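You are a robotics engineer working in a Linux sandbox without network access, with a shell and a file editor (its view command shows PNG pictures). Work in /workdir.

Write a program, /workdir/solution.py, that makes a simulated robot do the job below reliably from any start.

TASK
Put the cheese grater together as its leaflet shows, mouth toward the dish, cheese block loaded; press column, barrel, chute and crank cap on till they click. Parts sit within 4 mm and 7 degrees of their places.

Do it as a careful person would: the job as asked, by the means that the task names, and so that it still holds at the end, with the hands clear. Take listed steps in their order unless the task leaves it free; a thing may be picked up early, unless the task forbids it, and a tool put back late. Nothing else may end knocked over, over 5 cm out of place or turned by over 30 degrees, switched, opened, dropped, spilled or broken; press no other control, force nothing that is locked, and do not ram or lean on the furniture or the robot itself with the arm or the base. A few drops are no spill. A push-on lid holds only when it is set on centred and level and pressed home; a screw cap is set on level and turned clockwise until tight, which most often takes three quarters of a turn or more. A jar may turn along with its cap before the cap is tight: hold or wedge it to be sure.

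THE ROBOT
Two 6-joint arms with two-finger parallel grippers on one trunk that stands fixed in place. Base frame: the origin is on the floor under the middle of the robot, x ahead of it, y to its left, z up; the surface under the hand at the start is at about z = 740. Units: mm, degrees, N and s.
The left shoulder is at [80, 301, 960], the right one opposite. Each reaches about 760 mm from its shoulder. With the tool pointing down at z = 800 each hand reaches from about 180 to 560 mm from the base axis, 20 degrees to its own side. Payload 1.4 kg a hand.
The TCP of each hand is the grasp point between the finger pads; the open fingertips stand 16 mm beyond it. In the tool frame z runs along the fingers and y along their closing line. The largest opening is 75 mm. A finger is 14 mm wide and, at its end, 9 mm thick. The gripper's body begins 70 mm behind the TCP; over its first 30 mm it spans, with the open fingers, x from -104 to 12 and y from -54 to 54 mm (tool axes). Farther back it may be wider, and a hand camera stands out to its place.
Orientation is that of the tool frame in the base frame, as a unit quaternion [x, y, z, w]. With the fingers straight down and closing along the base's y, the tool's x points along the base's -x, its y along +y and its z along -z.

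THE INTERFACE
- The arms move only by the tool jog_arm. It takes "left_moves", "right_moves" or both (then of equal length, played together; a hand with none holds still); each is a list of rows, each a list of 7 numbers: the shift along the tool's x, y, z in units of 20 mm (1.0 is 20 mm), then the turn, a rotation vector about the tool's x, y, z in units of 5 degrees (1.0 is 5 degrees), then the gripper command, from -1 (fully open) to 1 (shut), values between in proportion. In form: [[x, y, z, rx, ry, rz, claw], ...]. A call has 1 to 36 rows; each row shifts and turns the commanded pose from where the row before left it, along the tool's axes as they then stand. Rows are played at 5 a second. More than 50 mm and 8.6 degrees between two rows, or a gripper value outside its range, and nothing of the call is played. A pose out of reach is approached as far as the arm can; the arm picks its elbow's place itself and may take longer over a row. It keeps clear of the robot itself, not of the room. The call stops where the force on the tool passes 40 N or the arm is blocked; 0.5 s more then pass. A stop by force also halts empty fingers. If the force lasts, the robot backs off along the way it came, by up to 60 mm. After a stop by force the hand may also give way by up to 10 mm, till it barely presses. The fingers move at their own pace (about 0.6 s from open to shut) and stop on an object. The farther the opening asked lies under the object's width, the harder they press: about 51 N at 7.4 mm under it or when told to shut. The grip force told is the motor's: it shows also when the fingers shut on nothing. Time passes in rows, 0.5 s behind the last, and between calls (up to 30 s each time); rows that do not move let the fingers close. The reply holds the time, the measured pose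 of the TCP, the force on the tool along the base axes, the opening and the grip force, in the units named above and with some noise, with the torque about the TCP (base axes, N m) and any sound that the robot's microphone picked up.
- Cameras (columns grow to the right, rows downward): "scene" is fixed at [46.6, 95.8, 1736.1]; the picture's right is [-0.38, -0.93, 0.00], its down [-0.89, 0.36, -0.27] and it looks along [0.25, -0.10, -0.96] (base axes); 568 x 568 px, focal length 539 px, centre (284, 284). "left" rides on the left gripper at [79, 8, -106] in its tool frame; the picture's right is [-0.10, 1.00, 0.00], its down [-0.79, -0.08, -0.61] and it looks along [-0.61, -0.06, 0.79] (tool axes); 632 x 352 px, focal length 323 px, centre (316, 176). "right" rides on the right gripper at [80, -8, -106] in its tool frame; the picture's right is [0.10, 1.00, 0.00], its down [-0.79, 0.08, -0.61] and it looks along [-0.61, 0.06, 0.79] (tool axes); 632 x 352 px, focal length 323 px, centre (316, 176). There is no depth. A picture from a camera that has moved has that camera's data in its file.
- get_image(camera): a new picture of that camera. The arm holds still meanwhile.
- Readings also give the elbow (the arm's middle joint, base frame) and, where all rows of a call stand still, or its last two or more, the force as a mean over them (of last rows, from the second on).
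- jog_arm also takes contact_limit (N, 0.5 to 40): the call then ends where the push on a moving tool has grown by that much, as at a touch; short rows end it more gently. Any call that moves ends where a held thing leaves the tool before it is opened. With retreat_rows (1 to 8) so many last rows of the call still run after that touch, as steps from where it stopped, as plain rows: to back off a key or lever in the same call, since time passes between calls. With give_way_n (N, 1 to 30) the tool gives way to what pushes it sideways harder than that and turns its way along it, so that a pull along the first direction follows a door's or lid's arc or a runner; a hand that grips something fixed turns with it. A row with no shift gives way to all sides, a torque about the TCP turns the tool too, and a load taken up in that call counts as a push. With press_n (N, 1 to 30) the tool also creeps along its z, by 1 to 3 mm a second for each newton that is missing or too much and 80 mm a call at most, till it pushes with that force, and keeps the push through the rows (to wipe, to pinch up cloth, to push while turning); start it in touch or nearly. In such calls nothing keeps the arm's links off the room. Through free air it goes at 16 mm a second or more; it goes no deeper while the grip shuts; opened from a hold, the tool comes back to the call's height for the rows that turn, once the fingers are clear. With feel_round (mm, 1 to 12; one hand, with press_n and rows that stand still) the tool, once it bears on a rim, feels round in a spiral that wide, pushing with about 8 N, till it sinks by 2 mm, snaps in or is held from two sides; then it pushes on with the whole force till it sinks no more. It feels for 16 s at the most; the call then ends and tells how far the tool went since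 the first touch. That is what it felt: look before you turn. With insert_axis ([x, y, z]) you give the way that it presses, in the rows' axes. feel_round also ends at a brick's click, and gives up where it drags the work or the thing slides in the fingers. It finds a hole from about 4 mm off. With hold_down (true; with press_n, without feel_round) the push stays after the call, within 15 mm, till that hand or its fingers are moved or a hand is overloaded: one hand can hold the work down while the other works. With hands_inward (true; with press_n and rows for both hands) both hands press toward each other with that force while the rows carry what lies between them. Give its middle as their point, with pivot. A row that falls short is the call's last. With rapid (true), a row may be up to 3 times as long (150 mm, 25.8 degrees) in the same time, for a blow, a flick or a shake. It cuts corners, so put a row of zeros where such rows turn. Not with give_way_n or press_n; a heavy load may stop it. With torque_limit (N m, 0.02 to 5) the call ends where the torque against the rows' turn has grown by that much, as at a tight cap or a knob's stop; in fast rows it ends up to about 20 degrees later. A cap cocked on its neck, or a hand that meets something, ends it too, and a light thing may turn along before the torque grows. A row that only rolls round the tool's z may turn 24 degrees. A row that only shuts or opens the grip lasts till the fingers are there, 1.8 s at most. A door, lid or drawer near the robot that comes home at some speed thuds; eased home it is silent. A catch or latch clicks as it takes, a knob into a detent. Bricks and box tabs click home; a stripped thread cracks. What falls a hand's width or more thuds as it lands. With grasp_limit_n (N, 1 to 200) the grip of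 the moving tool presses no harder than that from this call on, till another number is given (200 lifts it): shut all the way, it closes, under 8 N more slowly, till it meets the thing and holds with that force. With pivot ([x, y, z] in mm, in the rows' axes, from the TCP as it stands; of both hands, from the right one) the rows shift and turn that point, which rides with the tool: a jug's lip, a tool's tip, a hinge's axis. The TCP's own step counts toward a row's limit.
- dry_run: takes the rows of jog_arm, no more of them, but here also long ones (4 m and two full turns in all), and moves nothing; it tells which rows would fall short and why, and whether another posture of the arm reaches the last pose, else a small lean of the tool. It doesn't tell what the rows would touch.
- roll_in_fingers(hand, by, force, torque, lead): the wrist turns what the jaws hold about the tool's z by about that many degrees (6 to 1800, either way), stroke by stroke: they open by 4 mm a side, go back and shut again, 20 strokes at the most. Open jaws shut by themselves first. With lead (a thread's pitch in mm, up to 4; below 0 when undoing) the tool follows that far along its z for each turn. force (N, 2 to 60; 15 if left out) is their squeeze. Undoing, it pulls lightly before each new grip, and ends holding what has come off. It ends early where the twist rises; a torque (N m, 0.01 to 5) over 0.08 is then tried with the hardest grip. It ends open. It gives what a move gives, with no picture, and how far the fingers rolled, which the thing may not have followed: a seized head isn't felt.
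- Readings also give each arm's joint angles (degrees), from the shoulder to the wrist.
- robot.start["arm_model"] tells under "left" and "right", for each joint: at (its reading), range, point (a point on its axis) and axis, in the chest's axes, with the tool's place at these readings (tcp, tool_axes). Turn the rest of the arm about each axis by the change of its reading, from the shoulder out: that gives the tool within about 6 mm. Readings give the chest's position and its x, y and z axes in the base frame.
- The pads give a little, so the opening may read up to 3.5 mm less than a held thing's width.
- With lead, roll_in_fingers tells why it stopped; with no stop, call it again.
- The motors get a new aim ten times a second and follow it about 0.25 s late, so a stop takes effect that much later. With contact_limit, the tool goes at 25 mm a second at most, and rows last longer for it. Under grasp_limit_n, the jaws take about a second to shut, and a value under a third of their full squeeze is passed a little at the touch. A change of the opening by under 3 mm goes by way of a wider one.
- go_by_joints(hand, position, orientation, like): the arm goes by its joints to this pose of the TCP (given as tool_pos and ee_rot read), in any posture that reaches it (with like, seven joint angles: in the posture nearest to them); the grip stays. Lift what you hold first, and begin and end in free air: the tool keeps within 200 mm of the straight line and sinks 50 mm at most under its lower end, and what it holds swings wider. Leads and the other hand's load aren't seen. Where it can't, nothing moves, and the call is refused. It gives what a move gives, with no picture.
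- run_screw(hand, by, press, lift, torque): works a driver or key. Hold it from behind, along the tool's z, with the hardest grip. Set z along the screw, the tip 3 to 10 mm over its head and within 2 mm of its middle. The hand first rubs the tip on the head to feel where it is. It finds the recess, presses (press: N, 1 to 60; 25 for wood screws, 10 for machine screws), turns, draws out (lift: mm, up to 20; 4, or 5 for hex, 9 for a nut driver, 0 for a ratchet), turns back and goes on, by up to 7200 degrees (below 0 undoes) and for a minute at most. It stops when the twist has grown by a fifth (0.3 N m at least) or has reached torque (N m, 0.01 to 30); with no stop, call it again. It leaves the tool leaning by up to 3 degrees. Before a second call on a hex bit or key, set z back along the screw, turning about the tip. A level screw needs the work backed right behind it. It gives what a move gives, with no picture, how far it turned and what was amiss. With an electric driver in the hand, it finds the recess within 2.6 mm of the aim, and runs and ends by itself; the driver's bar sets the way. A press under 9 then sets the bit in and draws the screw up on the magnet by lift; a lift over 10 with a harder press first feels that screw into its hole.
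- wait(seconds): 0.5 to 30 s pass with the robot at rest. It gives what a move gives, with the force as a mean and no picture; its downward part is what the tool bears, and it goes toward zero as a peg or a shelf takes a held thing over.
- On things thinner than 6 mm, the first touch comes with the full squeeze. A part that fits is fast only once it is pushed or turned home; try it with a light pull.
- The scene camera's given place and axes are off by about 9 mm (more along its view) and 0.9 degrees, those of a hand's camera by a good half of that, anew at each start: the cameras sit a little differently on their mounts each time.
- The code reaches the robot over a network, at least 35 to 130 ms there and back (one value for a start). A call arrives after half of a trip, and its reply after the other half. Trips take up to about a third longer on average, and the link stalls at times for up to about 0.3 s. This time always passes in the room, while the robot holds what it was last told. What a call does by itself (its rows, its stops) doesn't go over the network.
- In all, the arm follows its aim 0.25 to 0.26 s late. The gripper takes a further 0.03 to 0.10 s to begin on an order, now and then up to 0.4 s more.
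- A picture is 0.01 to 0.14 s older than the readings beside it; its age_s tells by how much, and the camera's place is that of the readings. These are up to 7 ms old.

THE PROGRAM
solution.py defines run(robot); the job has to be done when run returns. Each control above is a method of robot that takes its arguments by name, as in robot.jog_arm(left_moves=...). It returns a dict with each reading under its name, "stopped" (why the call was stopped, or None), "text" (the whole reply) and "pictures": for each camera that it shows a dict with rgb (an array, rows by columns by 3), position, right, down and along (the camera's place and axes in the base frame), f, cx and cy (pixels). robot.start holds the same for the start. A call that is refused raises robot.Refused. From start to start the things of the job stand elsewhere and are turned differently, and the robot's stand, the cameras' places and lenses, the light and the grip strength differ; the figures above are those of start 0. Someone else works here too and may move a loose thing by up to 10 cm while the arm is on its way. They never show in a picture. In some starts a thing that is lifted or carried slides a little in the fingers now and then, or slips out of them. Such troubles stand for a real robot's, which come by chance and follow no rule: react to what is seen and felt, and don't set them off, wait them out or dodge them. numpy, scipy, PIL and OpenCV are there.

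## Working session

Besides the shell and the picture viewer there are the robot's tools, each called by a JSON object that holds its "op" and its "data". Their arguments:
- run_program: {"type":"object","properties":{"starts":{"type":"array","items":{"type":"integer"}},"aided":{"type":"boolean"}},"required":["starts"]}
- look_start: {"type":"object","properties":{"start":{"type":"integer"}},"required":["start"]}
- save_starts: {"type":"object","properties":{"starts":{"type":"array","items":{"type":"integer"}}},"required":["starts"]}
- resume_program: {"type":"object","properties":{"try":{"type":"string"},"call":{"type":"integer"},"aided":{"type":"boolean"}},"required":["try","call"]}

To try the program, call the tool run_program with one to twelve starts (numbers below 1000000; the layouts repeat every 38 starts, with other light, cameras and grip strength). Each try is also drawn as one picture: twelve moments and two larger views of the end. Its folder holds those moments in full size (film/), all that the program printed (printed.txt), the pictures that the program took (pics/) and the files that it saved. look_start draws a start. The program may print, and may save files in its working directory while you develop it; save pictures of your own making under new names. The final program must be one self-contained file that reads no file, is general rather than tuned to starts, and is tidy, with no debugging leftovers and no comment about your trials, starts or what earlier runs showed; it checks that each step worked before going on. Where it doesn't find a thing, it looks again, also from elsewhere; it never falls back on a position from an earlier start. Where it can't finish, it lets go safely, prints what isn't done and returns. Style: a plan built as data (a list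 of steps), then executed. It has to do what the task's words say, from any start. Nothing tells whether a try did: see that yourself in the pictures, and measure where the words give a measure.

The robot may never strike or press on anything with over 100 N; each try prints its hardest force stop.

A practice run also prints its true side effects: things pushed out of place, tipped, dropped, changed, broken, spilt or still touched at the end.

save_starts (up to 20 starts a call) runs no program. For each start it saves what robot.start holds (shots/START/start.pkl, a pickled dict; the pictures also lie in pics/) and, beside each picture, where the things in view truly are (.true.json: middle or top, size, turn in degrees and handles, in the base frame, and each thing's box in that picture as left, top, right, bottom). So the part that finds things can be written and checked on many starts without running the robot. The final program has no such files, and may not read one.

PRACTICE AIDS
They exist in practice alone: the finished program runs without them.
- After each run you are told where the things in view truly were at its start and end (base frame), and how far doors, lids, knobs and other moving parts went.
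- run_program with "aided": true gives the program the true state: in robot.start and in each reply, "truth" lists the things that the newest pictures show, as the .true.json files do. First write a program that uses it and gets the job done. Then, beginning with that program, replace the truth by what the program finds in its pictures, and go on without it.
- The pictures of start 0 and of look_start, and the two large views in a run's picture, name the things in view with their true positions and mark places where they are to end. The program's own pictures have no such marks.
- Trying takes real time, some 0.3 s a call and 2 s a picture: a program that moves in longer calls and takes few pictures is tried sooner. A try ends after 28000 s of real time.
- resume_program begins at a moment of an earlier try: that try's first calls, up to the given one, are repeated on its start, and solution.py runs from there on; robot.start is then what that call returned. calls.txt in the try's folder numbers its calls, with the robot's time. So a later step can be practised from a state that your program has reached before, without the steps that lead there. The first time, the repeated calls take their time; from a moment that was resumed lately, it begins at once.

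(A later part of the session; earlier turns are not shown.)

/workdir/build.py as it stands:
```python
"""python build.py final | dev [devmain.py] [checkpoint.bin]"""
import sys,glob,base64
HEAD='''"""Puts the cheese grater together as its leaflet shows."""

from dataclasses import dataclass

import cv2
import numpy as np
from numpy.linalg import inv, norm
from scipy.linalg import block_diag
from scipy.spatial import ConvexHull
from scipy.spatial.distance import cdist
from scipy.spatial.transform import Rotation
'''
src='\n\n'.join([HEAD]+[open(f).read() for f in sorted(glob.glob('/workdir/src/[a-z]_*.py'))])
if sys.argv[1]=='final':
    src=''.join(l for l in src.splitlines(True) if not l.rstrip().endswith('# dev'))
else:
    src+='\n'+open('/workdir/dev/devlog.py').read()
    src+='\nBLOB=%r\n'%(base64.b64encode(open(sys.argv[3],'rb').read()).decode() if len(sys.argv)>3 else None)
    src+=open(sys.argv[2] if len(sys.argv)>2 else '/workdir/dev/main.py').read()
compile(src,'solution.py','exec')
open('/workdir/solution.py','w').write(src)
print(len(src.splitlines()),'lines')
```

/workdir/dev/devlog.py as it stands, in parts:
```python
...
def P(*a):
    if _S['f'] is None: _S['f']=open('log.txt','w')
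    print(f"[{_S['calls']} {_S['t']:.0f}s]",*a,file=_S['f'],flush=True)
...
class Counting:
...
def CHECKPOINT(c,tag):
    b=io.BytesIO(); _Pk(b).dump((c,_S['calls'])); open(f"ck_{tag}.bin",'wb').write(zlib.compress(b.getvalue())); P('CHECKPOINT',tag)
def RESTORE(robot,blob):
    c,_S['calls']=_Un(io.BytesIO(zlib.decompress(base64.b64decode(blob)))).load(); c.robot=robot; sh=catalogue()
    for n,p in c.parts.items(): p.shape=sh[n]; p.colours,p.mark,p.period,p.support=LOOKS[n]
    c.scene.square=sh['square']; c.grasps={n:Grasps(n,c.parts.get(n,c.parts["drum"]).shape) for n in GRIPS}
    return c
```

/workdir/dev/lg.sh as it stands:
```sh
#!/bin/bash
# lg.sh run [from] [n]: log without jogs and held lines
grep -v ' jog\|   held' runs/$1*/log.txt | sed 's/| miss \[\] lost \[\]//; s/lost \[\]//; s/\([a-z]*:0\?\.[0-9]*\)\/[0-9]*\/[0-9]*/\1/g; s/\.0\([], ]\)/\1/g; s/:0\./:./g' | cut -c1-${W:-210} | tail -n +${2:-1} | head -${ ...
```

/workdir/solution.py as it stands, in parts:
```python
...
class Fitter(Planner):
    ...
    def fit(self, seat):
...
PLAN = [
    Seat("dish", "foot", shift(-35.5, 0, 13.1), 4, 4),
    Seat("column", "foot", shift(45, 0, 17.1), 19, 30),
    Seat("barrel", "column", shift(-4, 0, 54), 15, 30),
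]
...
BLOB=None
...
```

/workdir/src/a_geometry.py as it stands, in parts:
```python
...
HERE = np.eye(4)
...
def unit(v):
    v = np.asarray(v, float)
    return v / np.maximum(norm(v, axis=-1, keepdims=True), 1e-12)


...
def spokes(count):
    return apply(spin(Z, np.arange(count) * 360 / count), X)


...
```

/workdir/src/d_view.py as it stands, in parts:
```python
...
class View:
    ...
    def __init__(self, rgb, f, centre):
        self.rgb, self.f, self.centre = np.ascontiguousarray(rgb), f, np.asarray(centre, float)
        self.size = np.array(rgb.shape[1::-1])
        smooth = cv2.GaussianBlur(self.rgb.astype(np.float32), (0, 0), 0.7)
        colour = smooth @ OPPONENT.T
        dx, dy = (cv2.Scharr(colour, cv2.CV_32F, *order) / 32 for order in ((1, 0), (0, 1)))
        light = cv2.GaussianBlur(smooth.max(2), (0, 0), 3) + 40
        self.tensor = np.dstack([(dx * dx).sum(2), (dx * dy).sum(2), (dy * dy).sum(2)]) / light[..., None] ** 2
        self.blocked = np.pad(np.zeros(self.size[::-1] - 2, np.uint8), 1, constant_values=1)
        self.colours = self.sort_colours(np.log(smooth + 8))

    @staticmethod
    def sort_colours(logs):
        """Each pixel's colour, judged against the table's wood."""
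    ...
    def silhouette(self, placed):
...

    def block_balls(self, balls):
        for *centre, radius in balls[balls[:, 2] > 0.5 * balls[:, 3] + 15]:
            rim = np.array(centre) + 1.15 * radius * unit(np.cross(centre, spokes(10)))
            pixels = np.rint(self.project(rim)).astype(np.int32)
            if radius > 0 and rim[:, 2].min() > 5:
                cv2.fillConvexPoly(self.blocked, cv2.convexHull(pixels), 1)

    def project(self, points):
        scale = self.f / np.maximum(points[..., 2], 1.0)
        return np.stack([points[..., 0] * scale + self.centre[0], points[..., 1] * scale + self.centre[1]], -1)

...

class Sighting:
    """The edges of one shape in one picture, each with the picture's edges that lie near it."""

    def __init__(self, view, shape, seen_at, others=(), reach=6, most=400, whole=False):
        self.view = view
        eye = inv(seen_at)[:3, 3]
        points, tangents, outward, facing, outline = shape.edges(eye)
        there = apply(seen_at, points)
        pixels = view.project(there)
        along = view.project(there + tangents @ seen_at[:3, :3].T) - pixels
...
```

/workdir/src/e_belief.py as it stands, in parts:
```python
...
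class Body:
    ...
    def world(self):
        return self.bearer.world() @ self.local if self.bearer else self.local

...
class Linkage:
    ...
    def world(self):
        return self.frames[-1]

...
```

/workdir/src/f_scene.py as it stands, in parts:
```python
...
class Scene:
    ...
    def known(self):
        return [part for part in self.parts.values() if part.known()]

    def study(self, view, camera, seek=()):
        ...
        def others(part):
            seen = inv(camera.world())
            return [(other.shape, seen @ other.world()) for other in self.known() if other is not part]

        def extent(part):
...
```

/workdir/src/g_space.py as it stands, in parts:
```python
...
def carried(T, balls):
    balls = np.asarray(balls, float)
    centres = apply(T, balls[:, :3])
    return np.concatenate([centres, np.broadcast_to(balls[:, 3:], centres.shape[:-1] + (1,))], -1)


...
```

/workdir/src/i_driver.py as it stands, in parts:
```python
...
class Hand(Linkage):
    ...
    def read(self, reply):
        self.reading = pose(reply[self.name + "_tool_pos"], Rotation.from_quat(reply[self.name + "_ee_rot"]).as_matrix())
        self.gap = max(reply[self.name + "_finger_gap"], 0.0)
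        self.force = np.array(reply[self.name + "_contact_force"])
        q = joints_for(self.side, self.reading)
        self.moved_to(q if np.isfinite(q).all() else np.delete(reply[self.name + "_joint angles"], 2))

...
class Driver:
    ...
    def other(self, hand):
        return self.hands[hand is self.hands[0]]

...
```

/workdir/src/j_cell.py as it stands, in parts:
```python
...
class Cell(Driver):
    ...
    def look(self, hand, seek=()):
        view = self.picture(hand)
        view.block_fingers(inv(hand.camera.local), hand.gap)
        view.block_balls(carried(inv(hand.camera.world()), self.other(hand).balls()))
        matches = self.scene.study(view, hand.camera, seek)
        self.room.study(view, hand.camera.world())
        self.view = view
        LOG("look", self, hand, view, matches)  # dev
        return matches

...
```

```bash
cd /workdir; cat src/a_geometry.py src/g_space.py src/h_grasps.py; cat dev/devlog.py
```

```text
# ---------------------------------------------------------------- poses
# A pose is a 4 x 4 matrix; a step is a shift (mm) and a rotation vector (degrees).

X, Y, Z = np.eye(3)
HERE = np.eye(4)
DOWN = np.diag([-1.0, 1.0, -1.0, 1.0])
TABLE = 740.0


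def unit(v):
    v = np.asarray(v, float)
    return v / np.maximum(norm(v, axis=-1, keepdims=True), 1e-12)


def pose(position=(0, 0, 0), rotation=np.eye(3)):
    T = np.zeros(np.broadcast_shapes(np.shape(position)[:-1], np.shape(rotation)[:-2]) + (4, 4))
    T[..., :3, :3], T[..., :3, 3], T[..., 3, 3] = rotation, position, 1
    return T


def turning(vectors):
    matrices = Rotation.from_rotvec(np.radians(vectors).reshape(-1, 3)).as_matrix()
    return matrices.reshape(np.shape(vectors)[:-1] + (3, 3))


def shift(x=0.0, y=0.0, z=0.0):
    return pose(np.stack(np.broadcast_arrays(x, y, z), -1))


def spin(axis, degrees):
    return pose(rotation=turning(np.multiply.outer(degrees, axis)))


def apply(T, points):
    if np.ndim(points) == 1:
        return T[..., :3, :3] @ points + T[..., :3, 3]
    return points @ np.swapaxes(T[..., :3, :3], -1, -2) + T[..., None, :3, 3]


def from_step(step):
    step = np.asarray(step, float)
    return pose(step[..., :3], turning(step[..., 3:]))


def to_step(T):
    return np.r_[T[:3, 3], np.degrees(Rotation.from_matrix(T[:3, :3]).as_rotvec())]


def apart(A, B):
    """Distance and angle between poses."""
    cosine = (np.sum(A[..., :3, :3] * B[..., :3, :3], (-1, -2)) - 1) / 2
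    return norm(A[..., :3, 3] - B[..., :3, 3], axis=-1), np.degrees(np.arccos(np.clip(cosine, -1, 1)))


def adjoint(T):
    """Carries a small step from a frame into the frame in which that one has pose T."""
    R, p = T[:3, :3], T[:3, 3]
    A = np.zeros((6, 6))
    A[:3, :3] = A[3:, 3:] = R
    A[:3, 3:] = np.radians(np.cross(p, R.T).T)
    return A


def standing(x, y, yaw):
    return shift(x, y, TABLE) @ spin(Z, yaw)


def yaw_of(T):
    return np.degrees(np.arctan2(T[..., 1, 0], T[..., 0, 0]))


def spokes(count):
    return apply(spin(Z, np.arange(count) * 360 / count), X)


def grid(*axes):
    return np.stack(np.meshgrid(*axes, indexing="ij"), -1).reshape(-1, len(axes))


# ---------------------------------------------------------------- the arms' linkage

SIDES = {"left": 1, "right": -1}
LOWEST = np.array([-148.0, -88, 2, -88, 2, -118])
HIGHEST = np.array([173.0, 118, 175, 88, 178, 118])
UPPER_ARM, FOREARM, WRIST, HAND = np.array([[0, 0, 264], [-60, 0, 245], [0, 0, 74], [44, 0, 166.3]])


def shoulder(side):
    return np.array([60.0, 300.0 * side, 960.0])


def joint_axes(side):
    return np.array([-side * Z, Y, Y, Y, -side * X, -side * Z])


def linkage(side, q):
    """The frames of the six joints and of the TCP at these joint angles."""
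    T, frames = HERE, []
    angles = np.moveaxis(q - np.array([0, 0, 0, 0, 90, 0]), -1, 0)
    for link, axis, angle in zip((shoulder(side), 20 * X, UPPER_ARM, FOREARM, WRIST, 0 * X), joint_axes(side), angles):
        T = T @ pose(link, turning(np.multiply.outer(angle, axis)))
        frames.append(T)
    return frames + [T @ pose(HAND)]


def joints_for(side, T):
    """The joint angles that put the TCP at T; not a number where it is out of reach."""
    wrist = apply(T, -HAND) - shoulder(side)
    swing = np.arctan2(wrist[..., 1], wrist[..., 0])
    M = turning(np.multiply.outer(-np.degrees(swing), Z)) @ T[..., :3, :3]
    lean = np.arcsin(np.clip(-M[..., 1, 2], -1, 1))
    pitch = (np.arctan2(M[..., 0, 2], M[..., 2, 2]) + 1) % (2 * np.pi) - 1
    roll = np.arctan2(M[..., 1, 0], M[..., 1, 1])
    out = norm(wrist[..., :2], axis=-1) - 20 - WRIST[2] * np.sin(pitch)
    up = wrist[..., 2] - WRIST[2] * np.cos(pitch)
    a, b = norm(UPPER_ARM), norm(FOREARM)
    cosine = (out ** 2 + up ** 2 - a * a - b * b) / (2 * a * b)
    bend = np.arccos(np.where(np.abs(cosine) < 1, cosine, np.nan))
    lift = np.arctan2(out, up) - np.arctan2(b * np.sin(bend), a + b * cosine)
    elbow = bend - np.arctan2(FOREARM[0], FOREARM[2])
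    angles = [-side * swing, lift, elbow, pitch - lift - elbow, np.pi / 2 - side * lean, -side * roll]
    return np.degrees(np.stack(angles, -1))


def leeway(q):
    """Degrees left to the nearest joint stop, or to an arm that is stretched or a wrist that is lined up."""
    room = np.minimum(q - LOWEST - [0, 0, 24, 0, 8, 0], HIGHEST - q - [0, 0, 0, 0, 8, 0])
    return np.nan_to_num(room.min(-1), nan=-99)
# ---------------------------------------------------------------- free space
# The arm and the hand are sets of balls (x, y, z, radius).

OPEN = 75.0
LINK_BALLS = {
    1: [(0, 0, z, 48) for z in (60, 130, 200)],
    2: [(0, 0, 0, 62)] + [(-60, 0, z, 44) for z in (20, 70, 120, 170, 220)],
    3: [(0, 0, 0, 48), (0, 0, 40, 42), (0, 0, 74, 42), (-50, 0, 74, 42)],
}
PALM_BALLS = np.array([(x, y, -85, 20) for x in (-89, -60, -31, -3) for y in (-45, -15, 15, 45)]
                      + [(-44, 0, z, 38) for z in (-115, -145)] + [(-84, 0, -120, 22)]
                      + [(x, 0, -113, 15) for x in (10, 35, 60)] + [(85, 0, -114, 25)], float)
FINGER_BALLS = np.array([(x, radius, z, radius)
                         for z, radius, far in ((11.5, 4.5, -7), (5, 4.5, -14), (-2, 4.5, -20), (-10, 5, -25), (-20, 6, -31),
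                                                (-31, 8, -38), (-44, 11, -48), (-60, 13, -72))
                         for x in np.linspace(7.5 - radius, far + radius, int((7.5 - far) / radius / 1.6) + 1)])


def finger_balls(gap):
    return np.vstack([(FINGER_BALLS + (0, gap / 2, 0, 0)) * (1, side, 1, 1) for side in (1, -1)])


def carried(T, balls):
    balls = np.asarray(balls, float)
    centres = apply(T, balls[:, :3])
    return np.concatenate([centres, np.broadcast_to(balls[:, 3:], centres.shape[:-1] + (1,))], -1)


def arm_balls(frames, extra):
    """The balls of the links, of the palm and of what else rides with the tool."""
    links = [carried(frames[link], balls) for link, balls in LINK_BALLS.items()]
    return np.concatenate(links + [carried(frames[-1], np.vstack([PALM_BALLS, extra]))], -2)


class Room:
    """The table and what stands round it. Until they are seen, the wall and the leaflet are taken to be near."""

    def __init__(self):
        self.wall, self.leaflet, self.mill = 420.0, 580.0, -180.0
        self.borders = {BLUE: np.zeros((0, 3)), PALE: np.zeros((0, 3))}

    def study(self, view, camera):
        """Measures where the table's wood meets the blue wall and the white leaflet."""
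        colours = np.where(view.blocked, -1, view.colours.astype(int))
        wood = cv2.morphologyEx(np.uint8(colours == WOOD), cv2.MORPH_OPEN, np.ones((9, 9)))
        if camera[2, 3] < TABLE + 250:
            return
        for colour in self.borders:
            _, labels, sizes, _ = cv2.connectedComponentsWithStats(np.uint8(colours == colour))
            large = np.uint8((sizes[labels, cv2.CC_STAT_AREA] > 5000) & (labels > 0))
            points = on_level(view, camera, np.argwhere(wood & grown(large, 5))[:, ::-1], TABLE)
            x, y, _ = points.T
            chosen = (y > 350) & (x > 250) & (x < 700) if colour == BLUE else (x > 540) & (np.abs(y - 50) < 180)
            self.borders[colour] = np.vstack([self.borders[colour], points[chosen]])
        if len(self.borders[BLUE]) > 300:
            self.wall = np.median(self.borders[BLUE][:, 1])
        if len(self.borders[PALE]) > 600:
            self.leaflet = np.percentile(self.borders[PALE][:, 0], 30)

    def distance(self, points):
        x, y, z = np.moveaxis(points, -1, 0)
        ramp = (self.leaflet - x) * 0.89 + (z - TABLE) * 0.45
        return np.min([self.wall - 6 - y, np.maximum(ramp - 6, z - TABLE - 275), np.maximum(y - self.mill, z - TABLE - 105),
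                       np.maximum(x - 172, z - 880), np.hypot(x, y) - 70], 0)


class Space:
    """Tells how far sets of balls keep from the room, from some parts and from other balls."""

    FAR = 30.0

    def __init__(self, room, placed, balls=None):
        self.room, self.balls = room, balls
        self.placed = [(shape, inv(there), apply(there, shape.middle)) for shape, there in placed]

    def clearance(self, balls, table=True):
        flat = balls.reshape(-1, 4)
        centres, radii = flat[:, :3], flat[:, 3]
        gaps = np.minimum(self.room.distance(centres), centres[:, 2] - TABLE if table else np.inf) - radii
        for shape, into, middle in self.placed:
            near = np.flatnonzero(cdist([middle], centres)[0] < 1.4 * shape.radius + radii + self.FAR)
            gaps[near] = np.minimum(gaps[near], shape.distance(apply(into, centres[near])) - radii[near])
        if self.balls is not None:
            big = self.balls[self.balls[:, 3] > 7]
            gaps = np.minimum(gaps, (cdist(centres, big[:, :3]) - big[:, 3]).min(1) - radii - 12)
        return np.minimum(gaps.reshape(balls.shape[:-1]).min(-1), self.FAR)


def joint_line(a, b, degrees):
    return np.linspace(a, b, int(np.abs((b - a) * (1.5, 1.5, 1.2, 0.8, 0.6, 0.5)).max() / degrees) + 2)


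def find_route(clearance, start, goal, rng):
    """Joint angles to pass through, found by growing a tree from either end; `clearance` rates arrays of them."""
    ends = clearance(np.array([start, goal]))

    def free(a, b):
        line = joint_line(a, b, 1.5)
        wanted = [end - 2 + 2.5 * np.abs(line - q).max(1) for end, q in zip(ends, (start, goal))]
        return np.all(clearance(line) > np.minimum(np.min(wanted, 0), 18))

    trees, route = [[[start]], [[goal]]], [start, goal] if free(start, goal) else None
    for attempt in range(900):
        if route:
            break
        aim = start + (goal - start) * rng.uniform(-0.1, 1.1) + rng.normal(size=6) * (10 + attempt / 15) * (0.6, 1, 1, 1, 1, 1)
        aim = np.clip(aim - (0, 10, 0, 0, 0, 0), LOWEST + (5, 5, 30, 5, 15, 5), HIGHEST - (5, 5, 5, 5, 15, 5))
        reached = []
        for tree in trees:
            branch = min(tree, key=lambda branch: norm(branch[-1] - aim))
            near = branch[-1] + (aim - branch[-1]) * min(1, 12 / norm(aim - branch[-1]))
            if free(branch[-1], near):
                reached += [branch + [aim]] * int(free(near, aim))
                tree.append(branch + [aim if reached and reached[-1][0] is branch[0] else near])
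        if len(reached) == 2:
            route = reached[0] + reached[1][-2::-1]
    if route is None:
        return None
    route = [q for a, b in zip(route, route[1:]) for q in np.linspace(a, b, 5)[:-1]] + [goal]
    for _ in range(60):
        i, j = sorted(rng.integers(len(route), size=2))
        if j > i + 1 and free(route[i], route[j]):
            del route[i + 1:j]
    return route
# ---------------------------------------------------------------- grasps

HOVER = 55.0


@dataclass
class Grip:
    """Fingers round `point`, closing along `across`, with the point `depth` beyond the TCP."""
    point: tuple
    across: np.ndarray
    width: float
    depth: float = 0.0
    cost: float = 0.0


GRIPS = {
    "foot": [Grip((45, 0, 25), axis, 22, 9) for axis in (X, Y)],
    "dish": [Grip(tuple(31.4 * out + 24 * Z), 0.957 * out - 0.29 * Z, 4, 10) for out in spokes(12)],
    "column": [Grip((0, 0, z), axis, 34, 0, cost) for axis in (X, Y) for z, cost in ((38, 0), (22, 2))],
    "barrel": [Grip((4, 0, 52), Y, 59), Grip((4, 0, 80), Y, 33.8, 11, 6)],
    "drum": [Grip((0, 0, z), axis, width, depth) for axis in (X, Y) for z, width, depth in ((52, 50, 0), (5, 54.4, 8))],
    "flange": [Grip((0, 0, -9), Y, 47, 9)],
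    "crank": [Grip((-25.2, 0, 7.5), Y, 22, 12)] + [Grip((26.2, 0, 27), out, 20, 6, 8) for out in spokes(12)[:6]],
    "cap": [Grip((0, 0, 8.5), out, 20.2, 12) for out in spokes(20)[:10]],
    "chute": [Grip((0, 0, 28), Y, 40.8), Grip((0, 0, 28), X, 47)],
    "cheese": [Grip((0, 0, z), axis, width, 10) for z in (6, 30) for axis, width in ((Y, 23.8), (X, 29.8))],
    "pusher": [Grip((0, 0, 54), Y, 37.6, 4), Grip((0, 0, 54), X, 43.6, 4)],
}
TILTS = {"crank": (0, 15, -15, 30, -30, 37, -37, 44, -44), "cap": (0, 15, -15, 30, -30, 37, -37, 44, -44),
         "foot": (0, 15, -15, 30, -30), "drum": np.outer((1, -1), (10, 30, 54, 60, 90, 105, 120, 135, 150)).ravel()}


class Grasps:
    """Every way of holding one part: the tool's poses in the part's frame."""

    def __init__(self, name, shape):
        rows = []
        for grip in GRIPS[name]:
            for across in (grip.across, -grip.across):
                down = unit(across * across[2] - Z)
                frame = pose(grip.point, np.c_[np.cross(across, down), across, down])
                for tilt in TILTS.get(name, range(-180, 180, 15)):
                    rows.append((frame @ spin(Y, tilt) @ shift(z=-grip.depth), grip.width, grip.cost))
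        poses, widths, costs = map(np.array, zip(*rows))
        fits = shape.distance(apply(poses, PALM_BALLS[:, :3])) > PALM_BALLS[:, 3]
        fits = fits.all(1)
        if name != "dish":
            balls = np.array([carried(T, finger_balls(width)) for T, width in zip(poses, widths)])
            fits &= (shape.distance(balls[..., :3]) > balls[..., 3] - 1).all(1)
        else:
            fits &= poses[:, 2, 2] < -0.7
        self.poses, self.widths, self.costs = poses[fits], widths[fits], costs[fits]
        self.gaps = np.minimum(self.widths + 22, OPEN)
        self.fingers = np.array([np.vstack([finger_balls(gap), finger_balls(width)]) for gap, width in zip(self.gaps, self.widths)])

    def rate(self, hand, space, places, away):
        """How well the hand can hold the part at each of its places with each grasp, and come and go along `away`."""
        tools = places[:, None] @ self.poses
        scores = np.full(tools.shape[:2], -np.inf)
        at, grasp = np.nonzero((apply(tools, PALM_BALLS[:, :3])[..., 2] > TABLE + PALM_BALLS[:, 3]).all(-1))
        if len(at):
            tools = tools[at, grasp]
            joints = hand.joints_at(np.stack([tools, pose(away) @ tools, tools @ shift(z=-HOVER)]))
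            ease = leeway(joints).min(0)
            at, grasp, tools, joints, ease = at[ease > 4], grasp[ease > 4], tools[ease > 4], joints[:, ease > 4], ease[ease > 4]
        if len(at):
            fingers = self.fingers[grasp]
            tips = space.clearance(np.concatenate([apply(tools, fingers[..., :3]), fingers[..., 3:]], -1))
            body = space.clearance(arm_balls(hand.frames_at(joints), np.zeros((0, 4)))).min(0)
            score = np.minimum(ease, 18) + np.minimum(tips, 6) + 0.7 * np.minimum(body, 18) - self.costs[grasp]
            scores[at, grasp] = np.where((tips > 0.8) & (body > 2), score, -np.inf)
        return scores
# dev-only logging
import pickle, time, io, base64, traceback, zlib, re
np.set_printoptions(precision=1, suppress=True, linewidth=250)
_NAMES={'grater foot':'foot','cheese dish':'dish','grater column':'column','grater barrel':'barrel','grater drum':'drum','grater crank':'crank','crank cap':'cap','feed chute':'chute','cheese block':'cheese','cheese pusher':'pusher'}
_S=dict(calls=0,truth={},f=None,t=0,n=0)
def P(*a):
    if _S['f'] is None: _S['f']=open('log.txt','w')
    print(f"[{_S['calls']} {_S['t']:.0f}s]",*a,file=_S['f'],flush=True)
def DEBUG(*a): pass
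class Counting:
    def __init__(s,r): s.r=r; s.start=r.start; s.Refused=r.Refused
    def __getattr__(s,n):
        def f(**k):
            _S['calls']+=1
            out=getattr(s.r,n)(**k); _S['t']=out.get('time_s',_S['t'])
            tr=out.get('truth')
            if tr and n=='get_image':
                for t in (tr['things'] if isinstance(tr,dict) else tr):
                    if t['name'] in _NAMES: _S['truth'][_NAMES[t['name']]]=(_S['calls'],t)
            return out
        return f
def _fmt(T): return f"{T[:3,3]} yaw {yaw_of(T):.0f} tilt {np.degrees(np.arccos(np.clip(T[2,2],-1,1))):.0f}"
def _tr(n):
    if n not in _S['truth']: return ''
    c,t=_S['truth'][n]; return f"truth@{c} {t['centre']} yaw {t['yaw']} tilt {t['tilt']} z {t['foot_top_z']}"
def LOG(kind,c,*a):
    if kind=='jog':
        rows,opt,r=a
        for k,v in rows.items():
            h=c.hands[k.startswith('right')]; v=np.array(v); W=h.world()
            P(' jog',h.name[0],len(v),'sum',(v[:,:6].sum(0)*c.ROW),'at',W[:3,3],'F',h.force,'gap',h.gap,opt or '',r['stopped'] or '')
        t=[l for l in r['text'].splitlines() if l and not re.match(r'(left|right|time|chest|truth)',l)]
        if t: P('   text:',' | '.join(t)[:400])
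    elif kind=='look':
        h,view,m=a; seen=inv(h.camera.world())
        P('LOOK',h.name[0],' '.join(f'{n}:{x.support:.2f}/{x.count}/{x.surprise:.0f}' for n,x in m.items()),'| miss',[p.name for p in c.parts.values() if p.misses and p.known()],'lost',[p.name for p in c.parts.values() if not p.known()])
        if h.held: P('   held',to_step(h.held.local))
        im=cv2.resize(view.rgb[:,:,::-1],None,fx=2,fy=2,interpolation=cv2.INTER_CUBIC); kn=c.scene.known()
        for p in kn:
            at=seen@p.world(); s=Sighting(view,p.shape,at,[(o.shape,seen@o.world()) for o in kn if o is not p],reach=3)
            if not len(s.points): continue
            for q,w in zip(view.project(apply(at,s.points))*2+.5,s.equations(at,1.0)[2]):
                cv2.circle(im,(int(q[0]*16),int(q[1]*16)),14,((0,255,0) if p.name in m else (0,255,255)) if w>.3 else (255,0,255),-1,cv2.LINE_AA,4)
        cv2.imwrite(f"look_{_S['calls']:04d}.jpg",im,[cv2.IMWRITE_JPEG_QUALITY,85])
    elif kind=='fingers':
        h,m=a; P('fingers',h.name,m and round(m.support,2),h.camera.local[:3,3])
    elif kind=='choose':
        p,taking,ending,stops,scores=a
        P('CHOOSE',p.name,_fmt(p.world()),_tr(p.name),f'take {taking.max():.0f} end {ending.max():.0f} direct {np.minimum(taking,ending.max(0)).max():.0f} stops {len(stops)} score {scores.max():.0f}')
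    elif kind=='press':
        j,n=a; P('PRESS',n,f'short {j.short():.1f}',to_step(inv(j.base.world()@j.at)@j.part.world()),'F',j.hand.force,c.heard)
    elif kind=='seated':
        p,at=a; P('SEATED',p.name,to_step(inv(at)@p.local),_tr(p.name),'|',_tr(p.bearer.name))
    elif kind=='rolled': P('ROLLED',_fmt(a[0].world()),'x',a[0].world()[:3,0]*57.3,_tr('drum'))
    else: P(kind,*a)
class _Pk(pickle.Pickler):
    def persistent_id(s,o):
        if isinstance(o,type) and globals().get(o.__name__) is o and o.__module__==Shape.__module__: return ('class',o.__name__)
        if isinstance(o,(Counting,View,Grasps)): return ('none',)
        if isinstance(o,Shape): return ('none',)
    def reducer_override(s,o):
        if type(o).__module__==Shape.__module__ and not isinstance(o,type): return (object.__new__,(type(o),),o.__dict__)
        return NotImplemented
class _Un(pickle.Unpickler):
    def persistent_load(s,i): return globals()[i[1]] if i[0]=='class' else None
def CHECKPOINT(c,tag):
    b=io.BytesIO(); _Pk(b).dump((c,_S['calls'])); open(f"ck_{tag}.bin",'wb').write(zlib.compress(b.getvalue())); P('CHECKPOINT',tag)
def RESTORE(robot,blob):
    c,_S['calls']=_Un(io.BytesIO(zlib.decompress(base64.b64decode(blob)))).load(); c.robot=robot; sh=catalogue()
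    for n,p in c.parts.items(): p.shape=sh[n]; p.colours,p.mark,p.period,p.support=LOOKS[n]
    c.scene.square=sh['square']; c.grasps={n:Grasps(n,c.parts.get(n,c.parts["drum"]).shape) for n in GRIPS}
    return c
```

```bash
cd /workdir; python - <<'EOF'
import re
p='src/d_view.py'; s=open(p).read()
old=s[s.index("    def block_balls(self, balls):"):s.index("    def project(self, points):")]
s=s.replace(old,"")
s=s.replace('''class Sighting:
''','''class Screen:
    """The balls of the other arm, in a camera's frame: they hide what lies behind them."""

    def __init__(self, balls):
        balls = balls[(balls[:, 3] > 0) & (balls[:, 2] > 0.5 * balls[:, 3] + 15)]
        self.centres, self.radii = balls[:, :3], 1.15 * balls[:, 3]
        self.solids = [(c + r * unit(np.cross(c, spokes(10))), None) for c, r in zip(self.centres, self.radii)]

    def hides(self, _eye, points):
        along = unit(points) @ self.centres.T
        return np.any((along < norm(points, axis=1)[:, None]) & (np.sum(self.centres ** 2, 1) - along ** 2 < self.radii ** 2), 1)


class Sighting:
''',1)
s=s.replace("        self.colours = self.sort_colours(np.log(smooth + 8))\n","        self.colours, self.screens = self.sort_colours(np.log(smooth + 8)), []\n")
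open(p,'w').write(s)
p='src/j_cell.py'; s=open(p).read()
s=s.replace("        view.block_balls(carried(inv(hand.camera.world()), self.other(hand).balls()))\n","        view.screens = [(Screen(carried(inv(hand.camera.world()), self.other(hand).balls())), HERE)]\n")
open(p,'w').write(s)
p='src/f_scene.py'; s=open(p).read()
s=s.replace("for other in self.known() if other is not part]\n","for other in self.known() if other is not part] + view.screens\n")
open(p,'w').write(s)
p='src/g_space.py'; s=open(p).read()
s=s.replace("np.where(view.blocked, -1, view.colours.astype(int))","np.where(view.blocked | view.silhouette(view.screens), -1, view.colours.astype(int))")
open(p,'w').write(s)
EOF
grep -n "block_balls" -r src dev
cat > dev/main.py <<'EOF'
def run(robot):
    robot=Counting(robot)
    try:
        f=RESTORE(robot,BLOB)
        for seat in PLAN[5:]:
            CHECKPOINT(f,seat.part); f.fit(seat)
        CHECKPOINT(f,'end')
    except Exception: P(traceback.format_exc()); print(traceback.format_exc()[-200:])
EOF
python build.py dev dev/main.py runs/015_start0/ck_cap.bin; tail -3 runs/015_start0/calls.txt; grep -n "^47[3-5]\b" runs/015_start0/calls.txt | cut -c1-200
```

```text
1792 lines
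546 685.0 s get_image
547 686.2 s jog_arm
548 686.3 s get_image
473:473 593.8 s jog_arm
474:474 593.9 s get_image
475:475 599.0 s jog_arm
```

{"op": "resume_program", "data": {"try": "015_start0", "call": 474, "aided": true}}

```text
start 0: the program ran to its end; ended at 877 s after 248 calls; force stops 0; side effects: none; picture: runs/016_start0/film.png
truly, at the start (base frame, mm): grater foot middle [272.0, 101.0, 758.0], turned -90.0 degrees; cheese dish middle [391.0, 176.0, 757.0], turned 102.0 degrees; grater drum middle [517.0, 74.0, 788.0], turned -111.0 degrees; grater crank middle [414.0, -1.0, 759.0], turned 148.0 degrees; cheese block middle [311.0, -155.0, 758.0], turned 77.0 degrees; cheese pusher middle [517.0, -130.0, 771.0], turned 15.0 degrees; grater column middle [254.0, 239.0, 774.0], turned 165.0 degrees; grater barrel middle [518.0, 299.0, 783.0], turned -96.0 degrees; crank cap middle [410.0, 351.0, 747.0], turned 65.0 degrees; feed chute middle [293.0, -88.0, 761.0], turned 164.0 degrees; cast iron pot middle [335.0, -485.0, 778.0], turned -90.0 degrees; mill hopper middle [365.0, -280.0, 770.0], turned 0.0 degrees; cross bar middle [530.0, -460.0, 751.0], turned -180.0 degrees; sieve disc middle [300.0, -665.0, 751.0], turned 90.0 degrees; mill paddle middle [435.0, -670.0, 786.0], turned 120.0 degrees; mill crank middle [535.0, -641.0, 760.0], turned -90.0 degrees
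truly, at the end (base frame, mm): grater foot middle [272.0, 101.0, 758.0], turned -90.0 degrees; cheese dish middle [272.0, 136.0, 770.0], turned 75.0 degrees; grater drum middle [272.0, 55.0, 860.0], turned 177.0 degrees; grater crank middle [272.0, 9.0, 834.0], turned 51.0 degrees; cheese block middle [272.0, 58.0, 903.0], turned 86.0 degrees; cheese pusher middle [273.0, 59.0, 961.0], turned 87.0 degrees; grater column middle [272.0, 56.0, 793.0], turned -1.0 degrees; grater barrel middle [272.0, 60.0, 856.0], turned -93.0 degrees; crank cap middle [238.0, 59.0, 765.0], turned 130.0 degrees; feed chute middle [273.0, 60.0, 917.0], turned 87.0 degrees; mill hopper middle [365.0, -280.0, 770.0], turned 0.0 degrees
```

```bash
cd /workdir; W=230 dev/lg.sh 016 | head -150
```

```text
[474 0s] CHECKPOINT cap
[474 0s] CHOOSE cap [398.8 350.4 739.9] yaw 1 tilt 0  take 34 end 37 direct -inf stops 6 score 27
[479 606s] LOOK l cap:.80 
[483 609s] LOOK l cap:.71 
[491 616s] LOOK l cap:.82 
[494 621s] LOOK l foot:.54 dish:.71 cap:.78 
[506 635s] LOOK l foot:.66 dish:.76 cap:.83 
[506 635s] CHOOSE cap [402.5  56.5 740. ] yaw 80 tilt 0 truth@506 [410, 58, 747] yaw 146 tilt 0 z [740, 755] take 35 end 37 direct 34 stops 1 score 34
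[511 645s] LOOK r foot:.84 chute:.86 cap:.84 
[515 648s] LOOK r foot:.80 cap:.84 
[530 661s] LOOK r foot:.80 chute:.80 cap:.89 column:.96 
[533 670s] LOOK r foot:.93 dish:.69 barrel:.78 crank:.75 column:.78 cap:.79 
[533 670s] backing [31.6]
[537 677s] LOOK l hopper:.74 chute:.76 barrel:.76 pusher:.79 drum:.77 foot:.90 dish:.51 
[544 684s] push 3 8.2 [1.3 4.1 2. ]
[545 686s] push 3 8.2 [0.8 3.8 1.8]
[551 690s] LOOK r dish:.71 foot:.91 barrel:.74 crank:.69 column:.87 
[553 692s] LOOK r dish:.67 foot:.92 barrel:.73 crank:.66 column:.87 cap:.84 
[564 702s] push 4 1.7 [-3.7 -9.4  3.2]
[565 704s] push 4 1.2 [-0.8 -4.4  0.3]
[565 704s] PRESS engage short 1.2 [ 7.5  0.4  0.8  0.9 -1.3 -0.9] F [-0.8 -4.4  0.3] 
[566 704s] pinch 6.6 -0.2 1.2 [-3.2 -8.2  2.5] [-2.   5.1  2.8]
[567 705s] pinch 7.2 0.3 1.1 [-4.1 -8.2  1.6] [0.2 6.2 2.2]
[568 706s] pinch 8.5 0.5 1.4 [ -3.8 -10.3   3.2] [-2.1  6.7  3.1]
[569 707s]    text: heard: pop
[569 707s] pinch 8.8 0.3 0.9 [ -3.7 -10.6   2.5] [-1.4  7.   2.2]
[570 708s] pinch 9.7 0.1 0.9 [ -2.3 -11.2   3.4] [-1.5  8.2  3.1]
[571 708s] pinch 10.3 -0.5 0.4 [ -4.8 -12.    3.6] [1.3 8.8 2.9]
[572 709s] pinch 10.1 -0.9 -0 [ -4.4 -11.7   2.5] [0.9 8.6 3.9]
[573 710s] pinch 3.6 -1.6 -5.8 [-0.9 -3.9 -0.3] [1.3 3.4 2. ]
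[574 711s] pinch 5.9 -5.5 -7 [-3.4 -6.9  1.3] [1.5 5.1 0.6]
[575 712s] pinch 7.3 -4.7 -8.1 [-3.7 -9.3  1.4] [1.9 5.4 1.5]
[576 712s] pinch 8.1 -3.5 -9.1 [-3.6 -9.5  2.8] [1.  6.9 1.1]
[577 713s] pinch 10.5 -2.6 -9.4 [ -4.6 -13.9   2.5] [1.5 7.2 1.1]
[578 714s] pinch 9.8 -1.7 -10.3 [ -4.1 -13.3   3.6] [1.2 6.5 1.6]
[579 715s] pinch 13.1 -1.6 -10.4 [ -4.3 -18.    6.9] [0.8 8.3 1.8]
[580 715s] pinch 16.8 -0.4 -11.3 [ -5.3 -21.8  11.4] [ 1.1 12.   5. ]
[581 716s] pinch 18.7 0.9 -11.3 [ -5.9 -22.    9.3] [ 0.4 15.6  6.2]
[582 717s] pinch 19.5 0.7 -11.1 [ -5.7 -23.2   9.7] [ 2.  16.1  6.8]
[583 718s] pinch 20.6 0.4 -11.5 [ -6.4 -24.2  11.2] [ 0.4 17.1  8.3]
[584 718s] pinch 23 0.3 -11.3 [ -5.7 -25.3  13.2] [-1.3 20.8 11.8]
[585 719s] pinch 18.7 0.2 -11.8 [ -5.1 -19.3   8.8] [-0.4 18.1 10.8]
[586 720s] pinch 13.6 -0.4 -12.2 [ -3.6 -16.5   8.8] [-1.4 10.7  6.6]
[587 721s] pinch 9 -0.6 -12.8 [ -2.9 -11.4   7.1] [0.5 6.7 2.2]
[588 722s] pinch 7.3 -0.6 -12.9 [-2.5 -8.6  6.1] [-2.8  6.   0.6]
[589 722s] pinch 5.4 -0.3 -13.1 [-1.3 -6.8  2.9] [-2.1  4.1  1.3]
[590 723s] pinch 2.8 -0.1 -13.7 [ 0.8 -3.2  0.6] [ 1.6  2.5 -0.9]
[591 725s] PRESS relaxed short -13.8 [ 14.5   3.9 -14.    3.3  -2.5  -2.6] F [ 0.9 -3.4  0.1] heard: pop
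[600 734s] LOOK r dish:.75 foot:.91 crank:.71 barrel:.85 column:.72 | miss ['cap'] 
[600 734s] SEATED cap [  0.    0.  -13.8   0.    0.    0. ] truth@600 [238, 59, 765] yaw 130 tilt 0 z [758, 773] | truth@600 [272, 53, 861] yaw 176 tilt 90 z [833, 890]
[600 734s] CHECKPOINT chute
[600 734s] CHOOSE chute [286.6 -90.9 739.8] yaw 165 tilt 0 truth@600 [293, -88, 761] yaw 164 tilt 0 z [740, 783] take 35 end 37 direct 28 stops 1 score 29
[605 744s] LOOK r foot:.83 chute:.84 dish:.75 crank:.82 column:.69 barrel:.82 cheese:.73 | miss ['cap'] 
[610 748s] LOOK r foot:.74 chute:.77 dish:.72 column:.92 crank:.71 cheese:.72 barrel:.81 | miss ['cap'] 
[618 755s] LOOK r foot:.75 chute:.77 dish:.72 barrel:.82 | miss ['cap'] 
[621 761s] LOOK r pusher:.79 barrel:.68 chute:.83 drum:.71 | miss ['cap'] 
[625 764s] LOOK r pusher:.80 barrel:.68 drum:.73 chute:.84 | miss ['cap'] 
[628 768s]    text: heard: snap
[628 768s] push 4 6.7 [0.5 1.9 5.9]
[628 768s] PRESS engage short 6.7 [-0.3 -2.3  6.1 -1.  -0.5 -0.4] F [0.5 1.9 5.9] heard: snap
[628 768s] PRESS 8 short 6.7 [-0.3 -2.3  6.1 -1.  -0.5 -0.4] F [0.5 1.9 5.9] heard: snap
[628 768s] PRESS 13 short 6.7 [-0.3 -2.3  6.1 -1.  -0.5 -0.4] F [0.5 1.9 5.9] heard: snap
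[628 768s] PRESS 19 short 6.7 [-0.3 -2.3  6.1 -1.  -0.5 -0.4] F [0.5 1.9 5.9] heard: snap
[628 768s] PRESS 26 short 6.7 [-0.3 -2.3  6.1 -1.  -0.5 -0.4] F [0.5 1.9 5.9] heard: snap
[629 769s] PRESS relaxed short 6.6 [-0.2 -2.4  6.1 -1.  -0.6 -0.3] F [-0.3  2.8  5. ] heard: snap
[635 775s] LOOK r chute:.76 pusher:.78 barrel:.72 drum:.77 hopper:.63 crank:.62 | miss ['cap'] 
[635 775s] SEATED chute [-0.7 -0.2  4.2  1.   0.7 -2.5] truth@635 [272, 56, 915] yaw 86 tilt 0 z [893, 936] | truth@635 [272, 60, 856] yaw -93 tilt 0 z [813, 899]
[635 775s] CHECKPOINT cheese
[635 775s] CHOOSE cheese [ 304.5 -157.9  739.9] yaw 78 tilt 0 truth@635 [311, -155, 758] yaw 77 tilt 0 z [740, 776] take 37 end 33 direct 33 stops 1 score 33
[640 785s] LOOK l hopper:.59 cheese:.76 | miss ['cap'] 
[645 790s] LOOK l hopper:.77 cheese:.79 | miss ['cap'] 
[659 803s] LOOK l hopper:.59 cheese:.83 | miss ['cap'] 
[662 808s] LOOK l hopper:.74 pusher:.78 cheese:.82 | miss ['cap'] 
[667 811s] LOOK l hopper:.74 pusher:.78 chute:.83 cheese:.68 | miss ['cap'] 
[671 816s] push 4 10 [ 1.4 -1.2  1.9]
[672 817s] push 4 4 [0.9 0.7 1.1]
[673 819s] push 4 -3.5 [-0.5  0.9  1.4]
[673 819s] PRESS engage short -3.5 [-2.4  0.8 -3.5 -0.4  0.6 -0.6] F [-0.5  0.9  1.4] 
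[674 820s] PRESS relaxed short -3.6 [-2.4  0.7 -3.6 -0.4  0.6 -0.6] F [0.9 1.4 1.3] 
[680 826s] LOOK l hopper:.73 pusher:.78 chute:.85 barrel:.79 cheese:.63 | miss ['cap'] 
[680 826s] SEATED cheese [ 0.4 -0.8 -8.8  0.9 -1.1 -0. ] truth@680 [272, 57, 903] yaw 89 tilt 4 z [884, 922] | truth@680 [272, 56, 915] yaw 86 tilt 0 z [893, 936]
[680 826s] CHECKPOINT pusher
[680 826s] CHOOSE pusher [ 512.2 -130.9  740.2] yaw 16 tilt 0 truth@680 [517, -130, 771] yaw 15 tilt 0 z [740, 802] take 37 end 37 direct 37 stops 1 score 37
[685 836s] LOOK r pusher:.80 | miss ['cap'] 
[690 840s] LOOK r pusher:.84 | miss ['cap'] 
[701 850s] LOOK r pusher:.77 | miss ['cap'] 
[704 856s] LOOK r pusher:.80 | miss ['cap'] 
[709 860s] LOOK r pusher:.83 chute:.89 | miss ['cap'] 
[713 864s] push 4 8.4 [ 0.4 -0.7  4.9]
[714 866s] push 4 8.1 [ 1.3 -0.4  4.4]
[714 866s] PRESS engage short 8.1 [ 7.  -0.2  7.7 -0.3 -2.   0.6] F [ 1.3 -0.4  4.4] 
[715 870s]    text: the right tool went since the first touch: [0.9, -4.3, -5.1] | stopped in row 5 (right hand): it sank and bears again, or is held from two sides; the commanded pose is now the measured one
[715 870s] PRESS feel short 3.7 [ 6.7 -0.6  3.7 -0.8 -5.   1.4] F [-0.7 -1.5  2. ] 
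[716 872s] PRESS relaxed short 4 [ 6.9 -0.5  4.  -0.8 -5.   1.4] F [-1.1 -0.8  1.7] 
[722 877s] LOOK r pusher:.68 chute:.51 | miss ['cap'] 
[722 877s] SEATED pusher [-0.4 -1.2  5.2 -0.7  0.9  2. ] truth@722 [273, 59, 961] yaw 87 tilt 11 z [926, 995] | truth@722 [273, 60, 917] yaw 87 tilt 8 z [893, 942]
[722 877s] CHECKPOINT end
```

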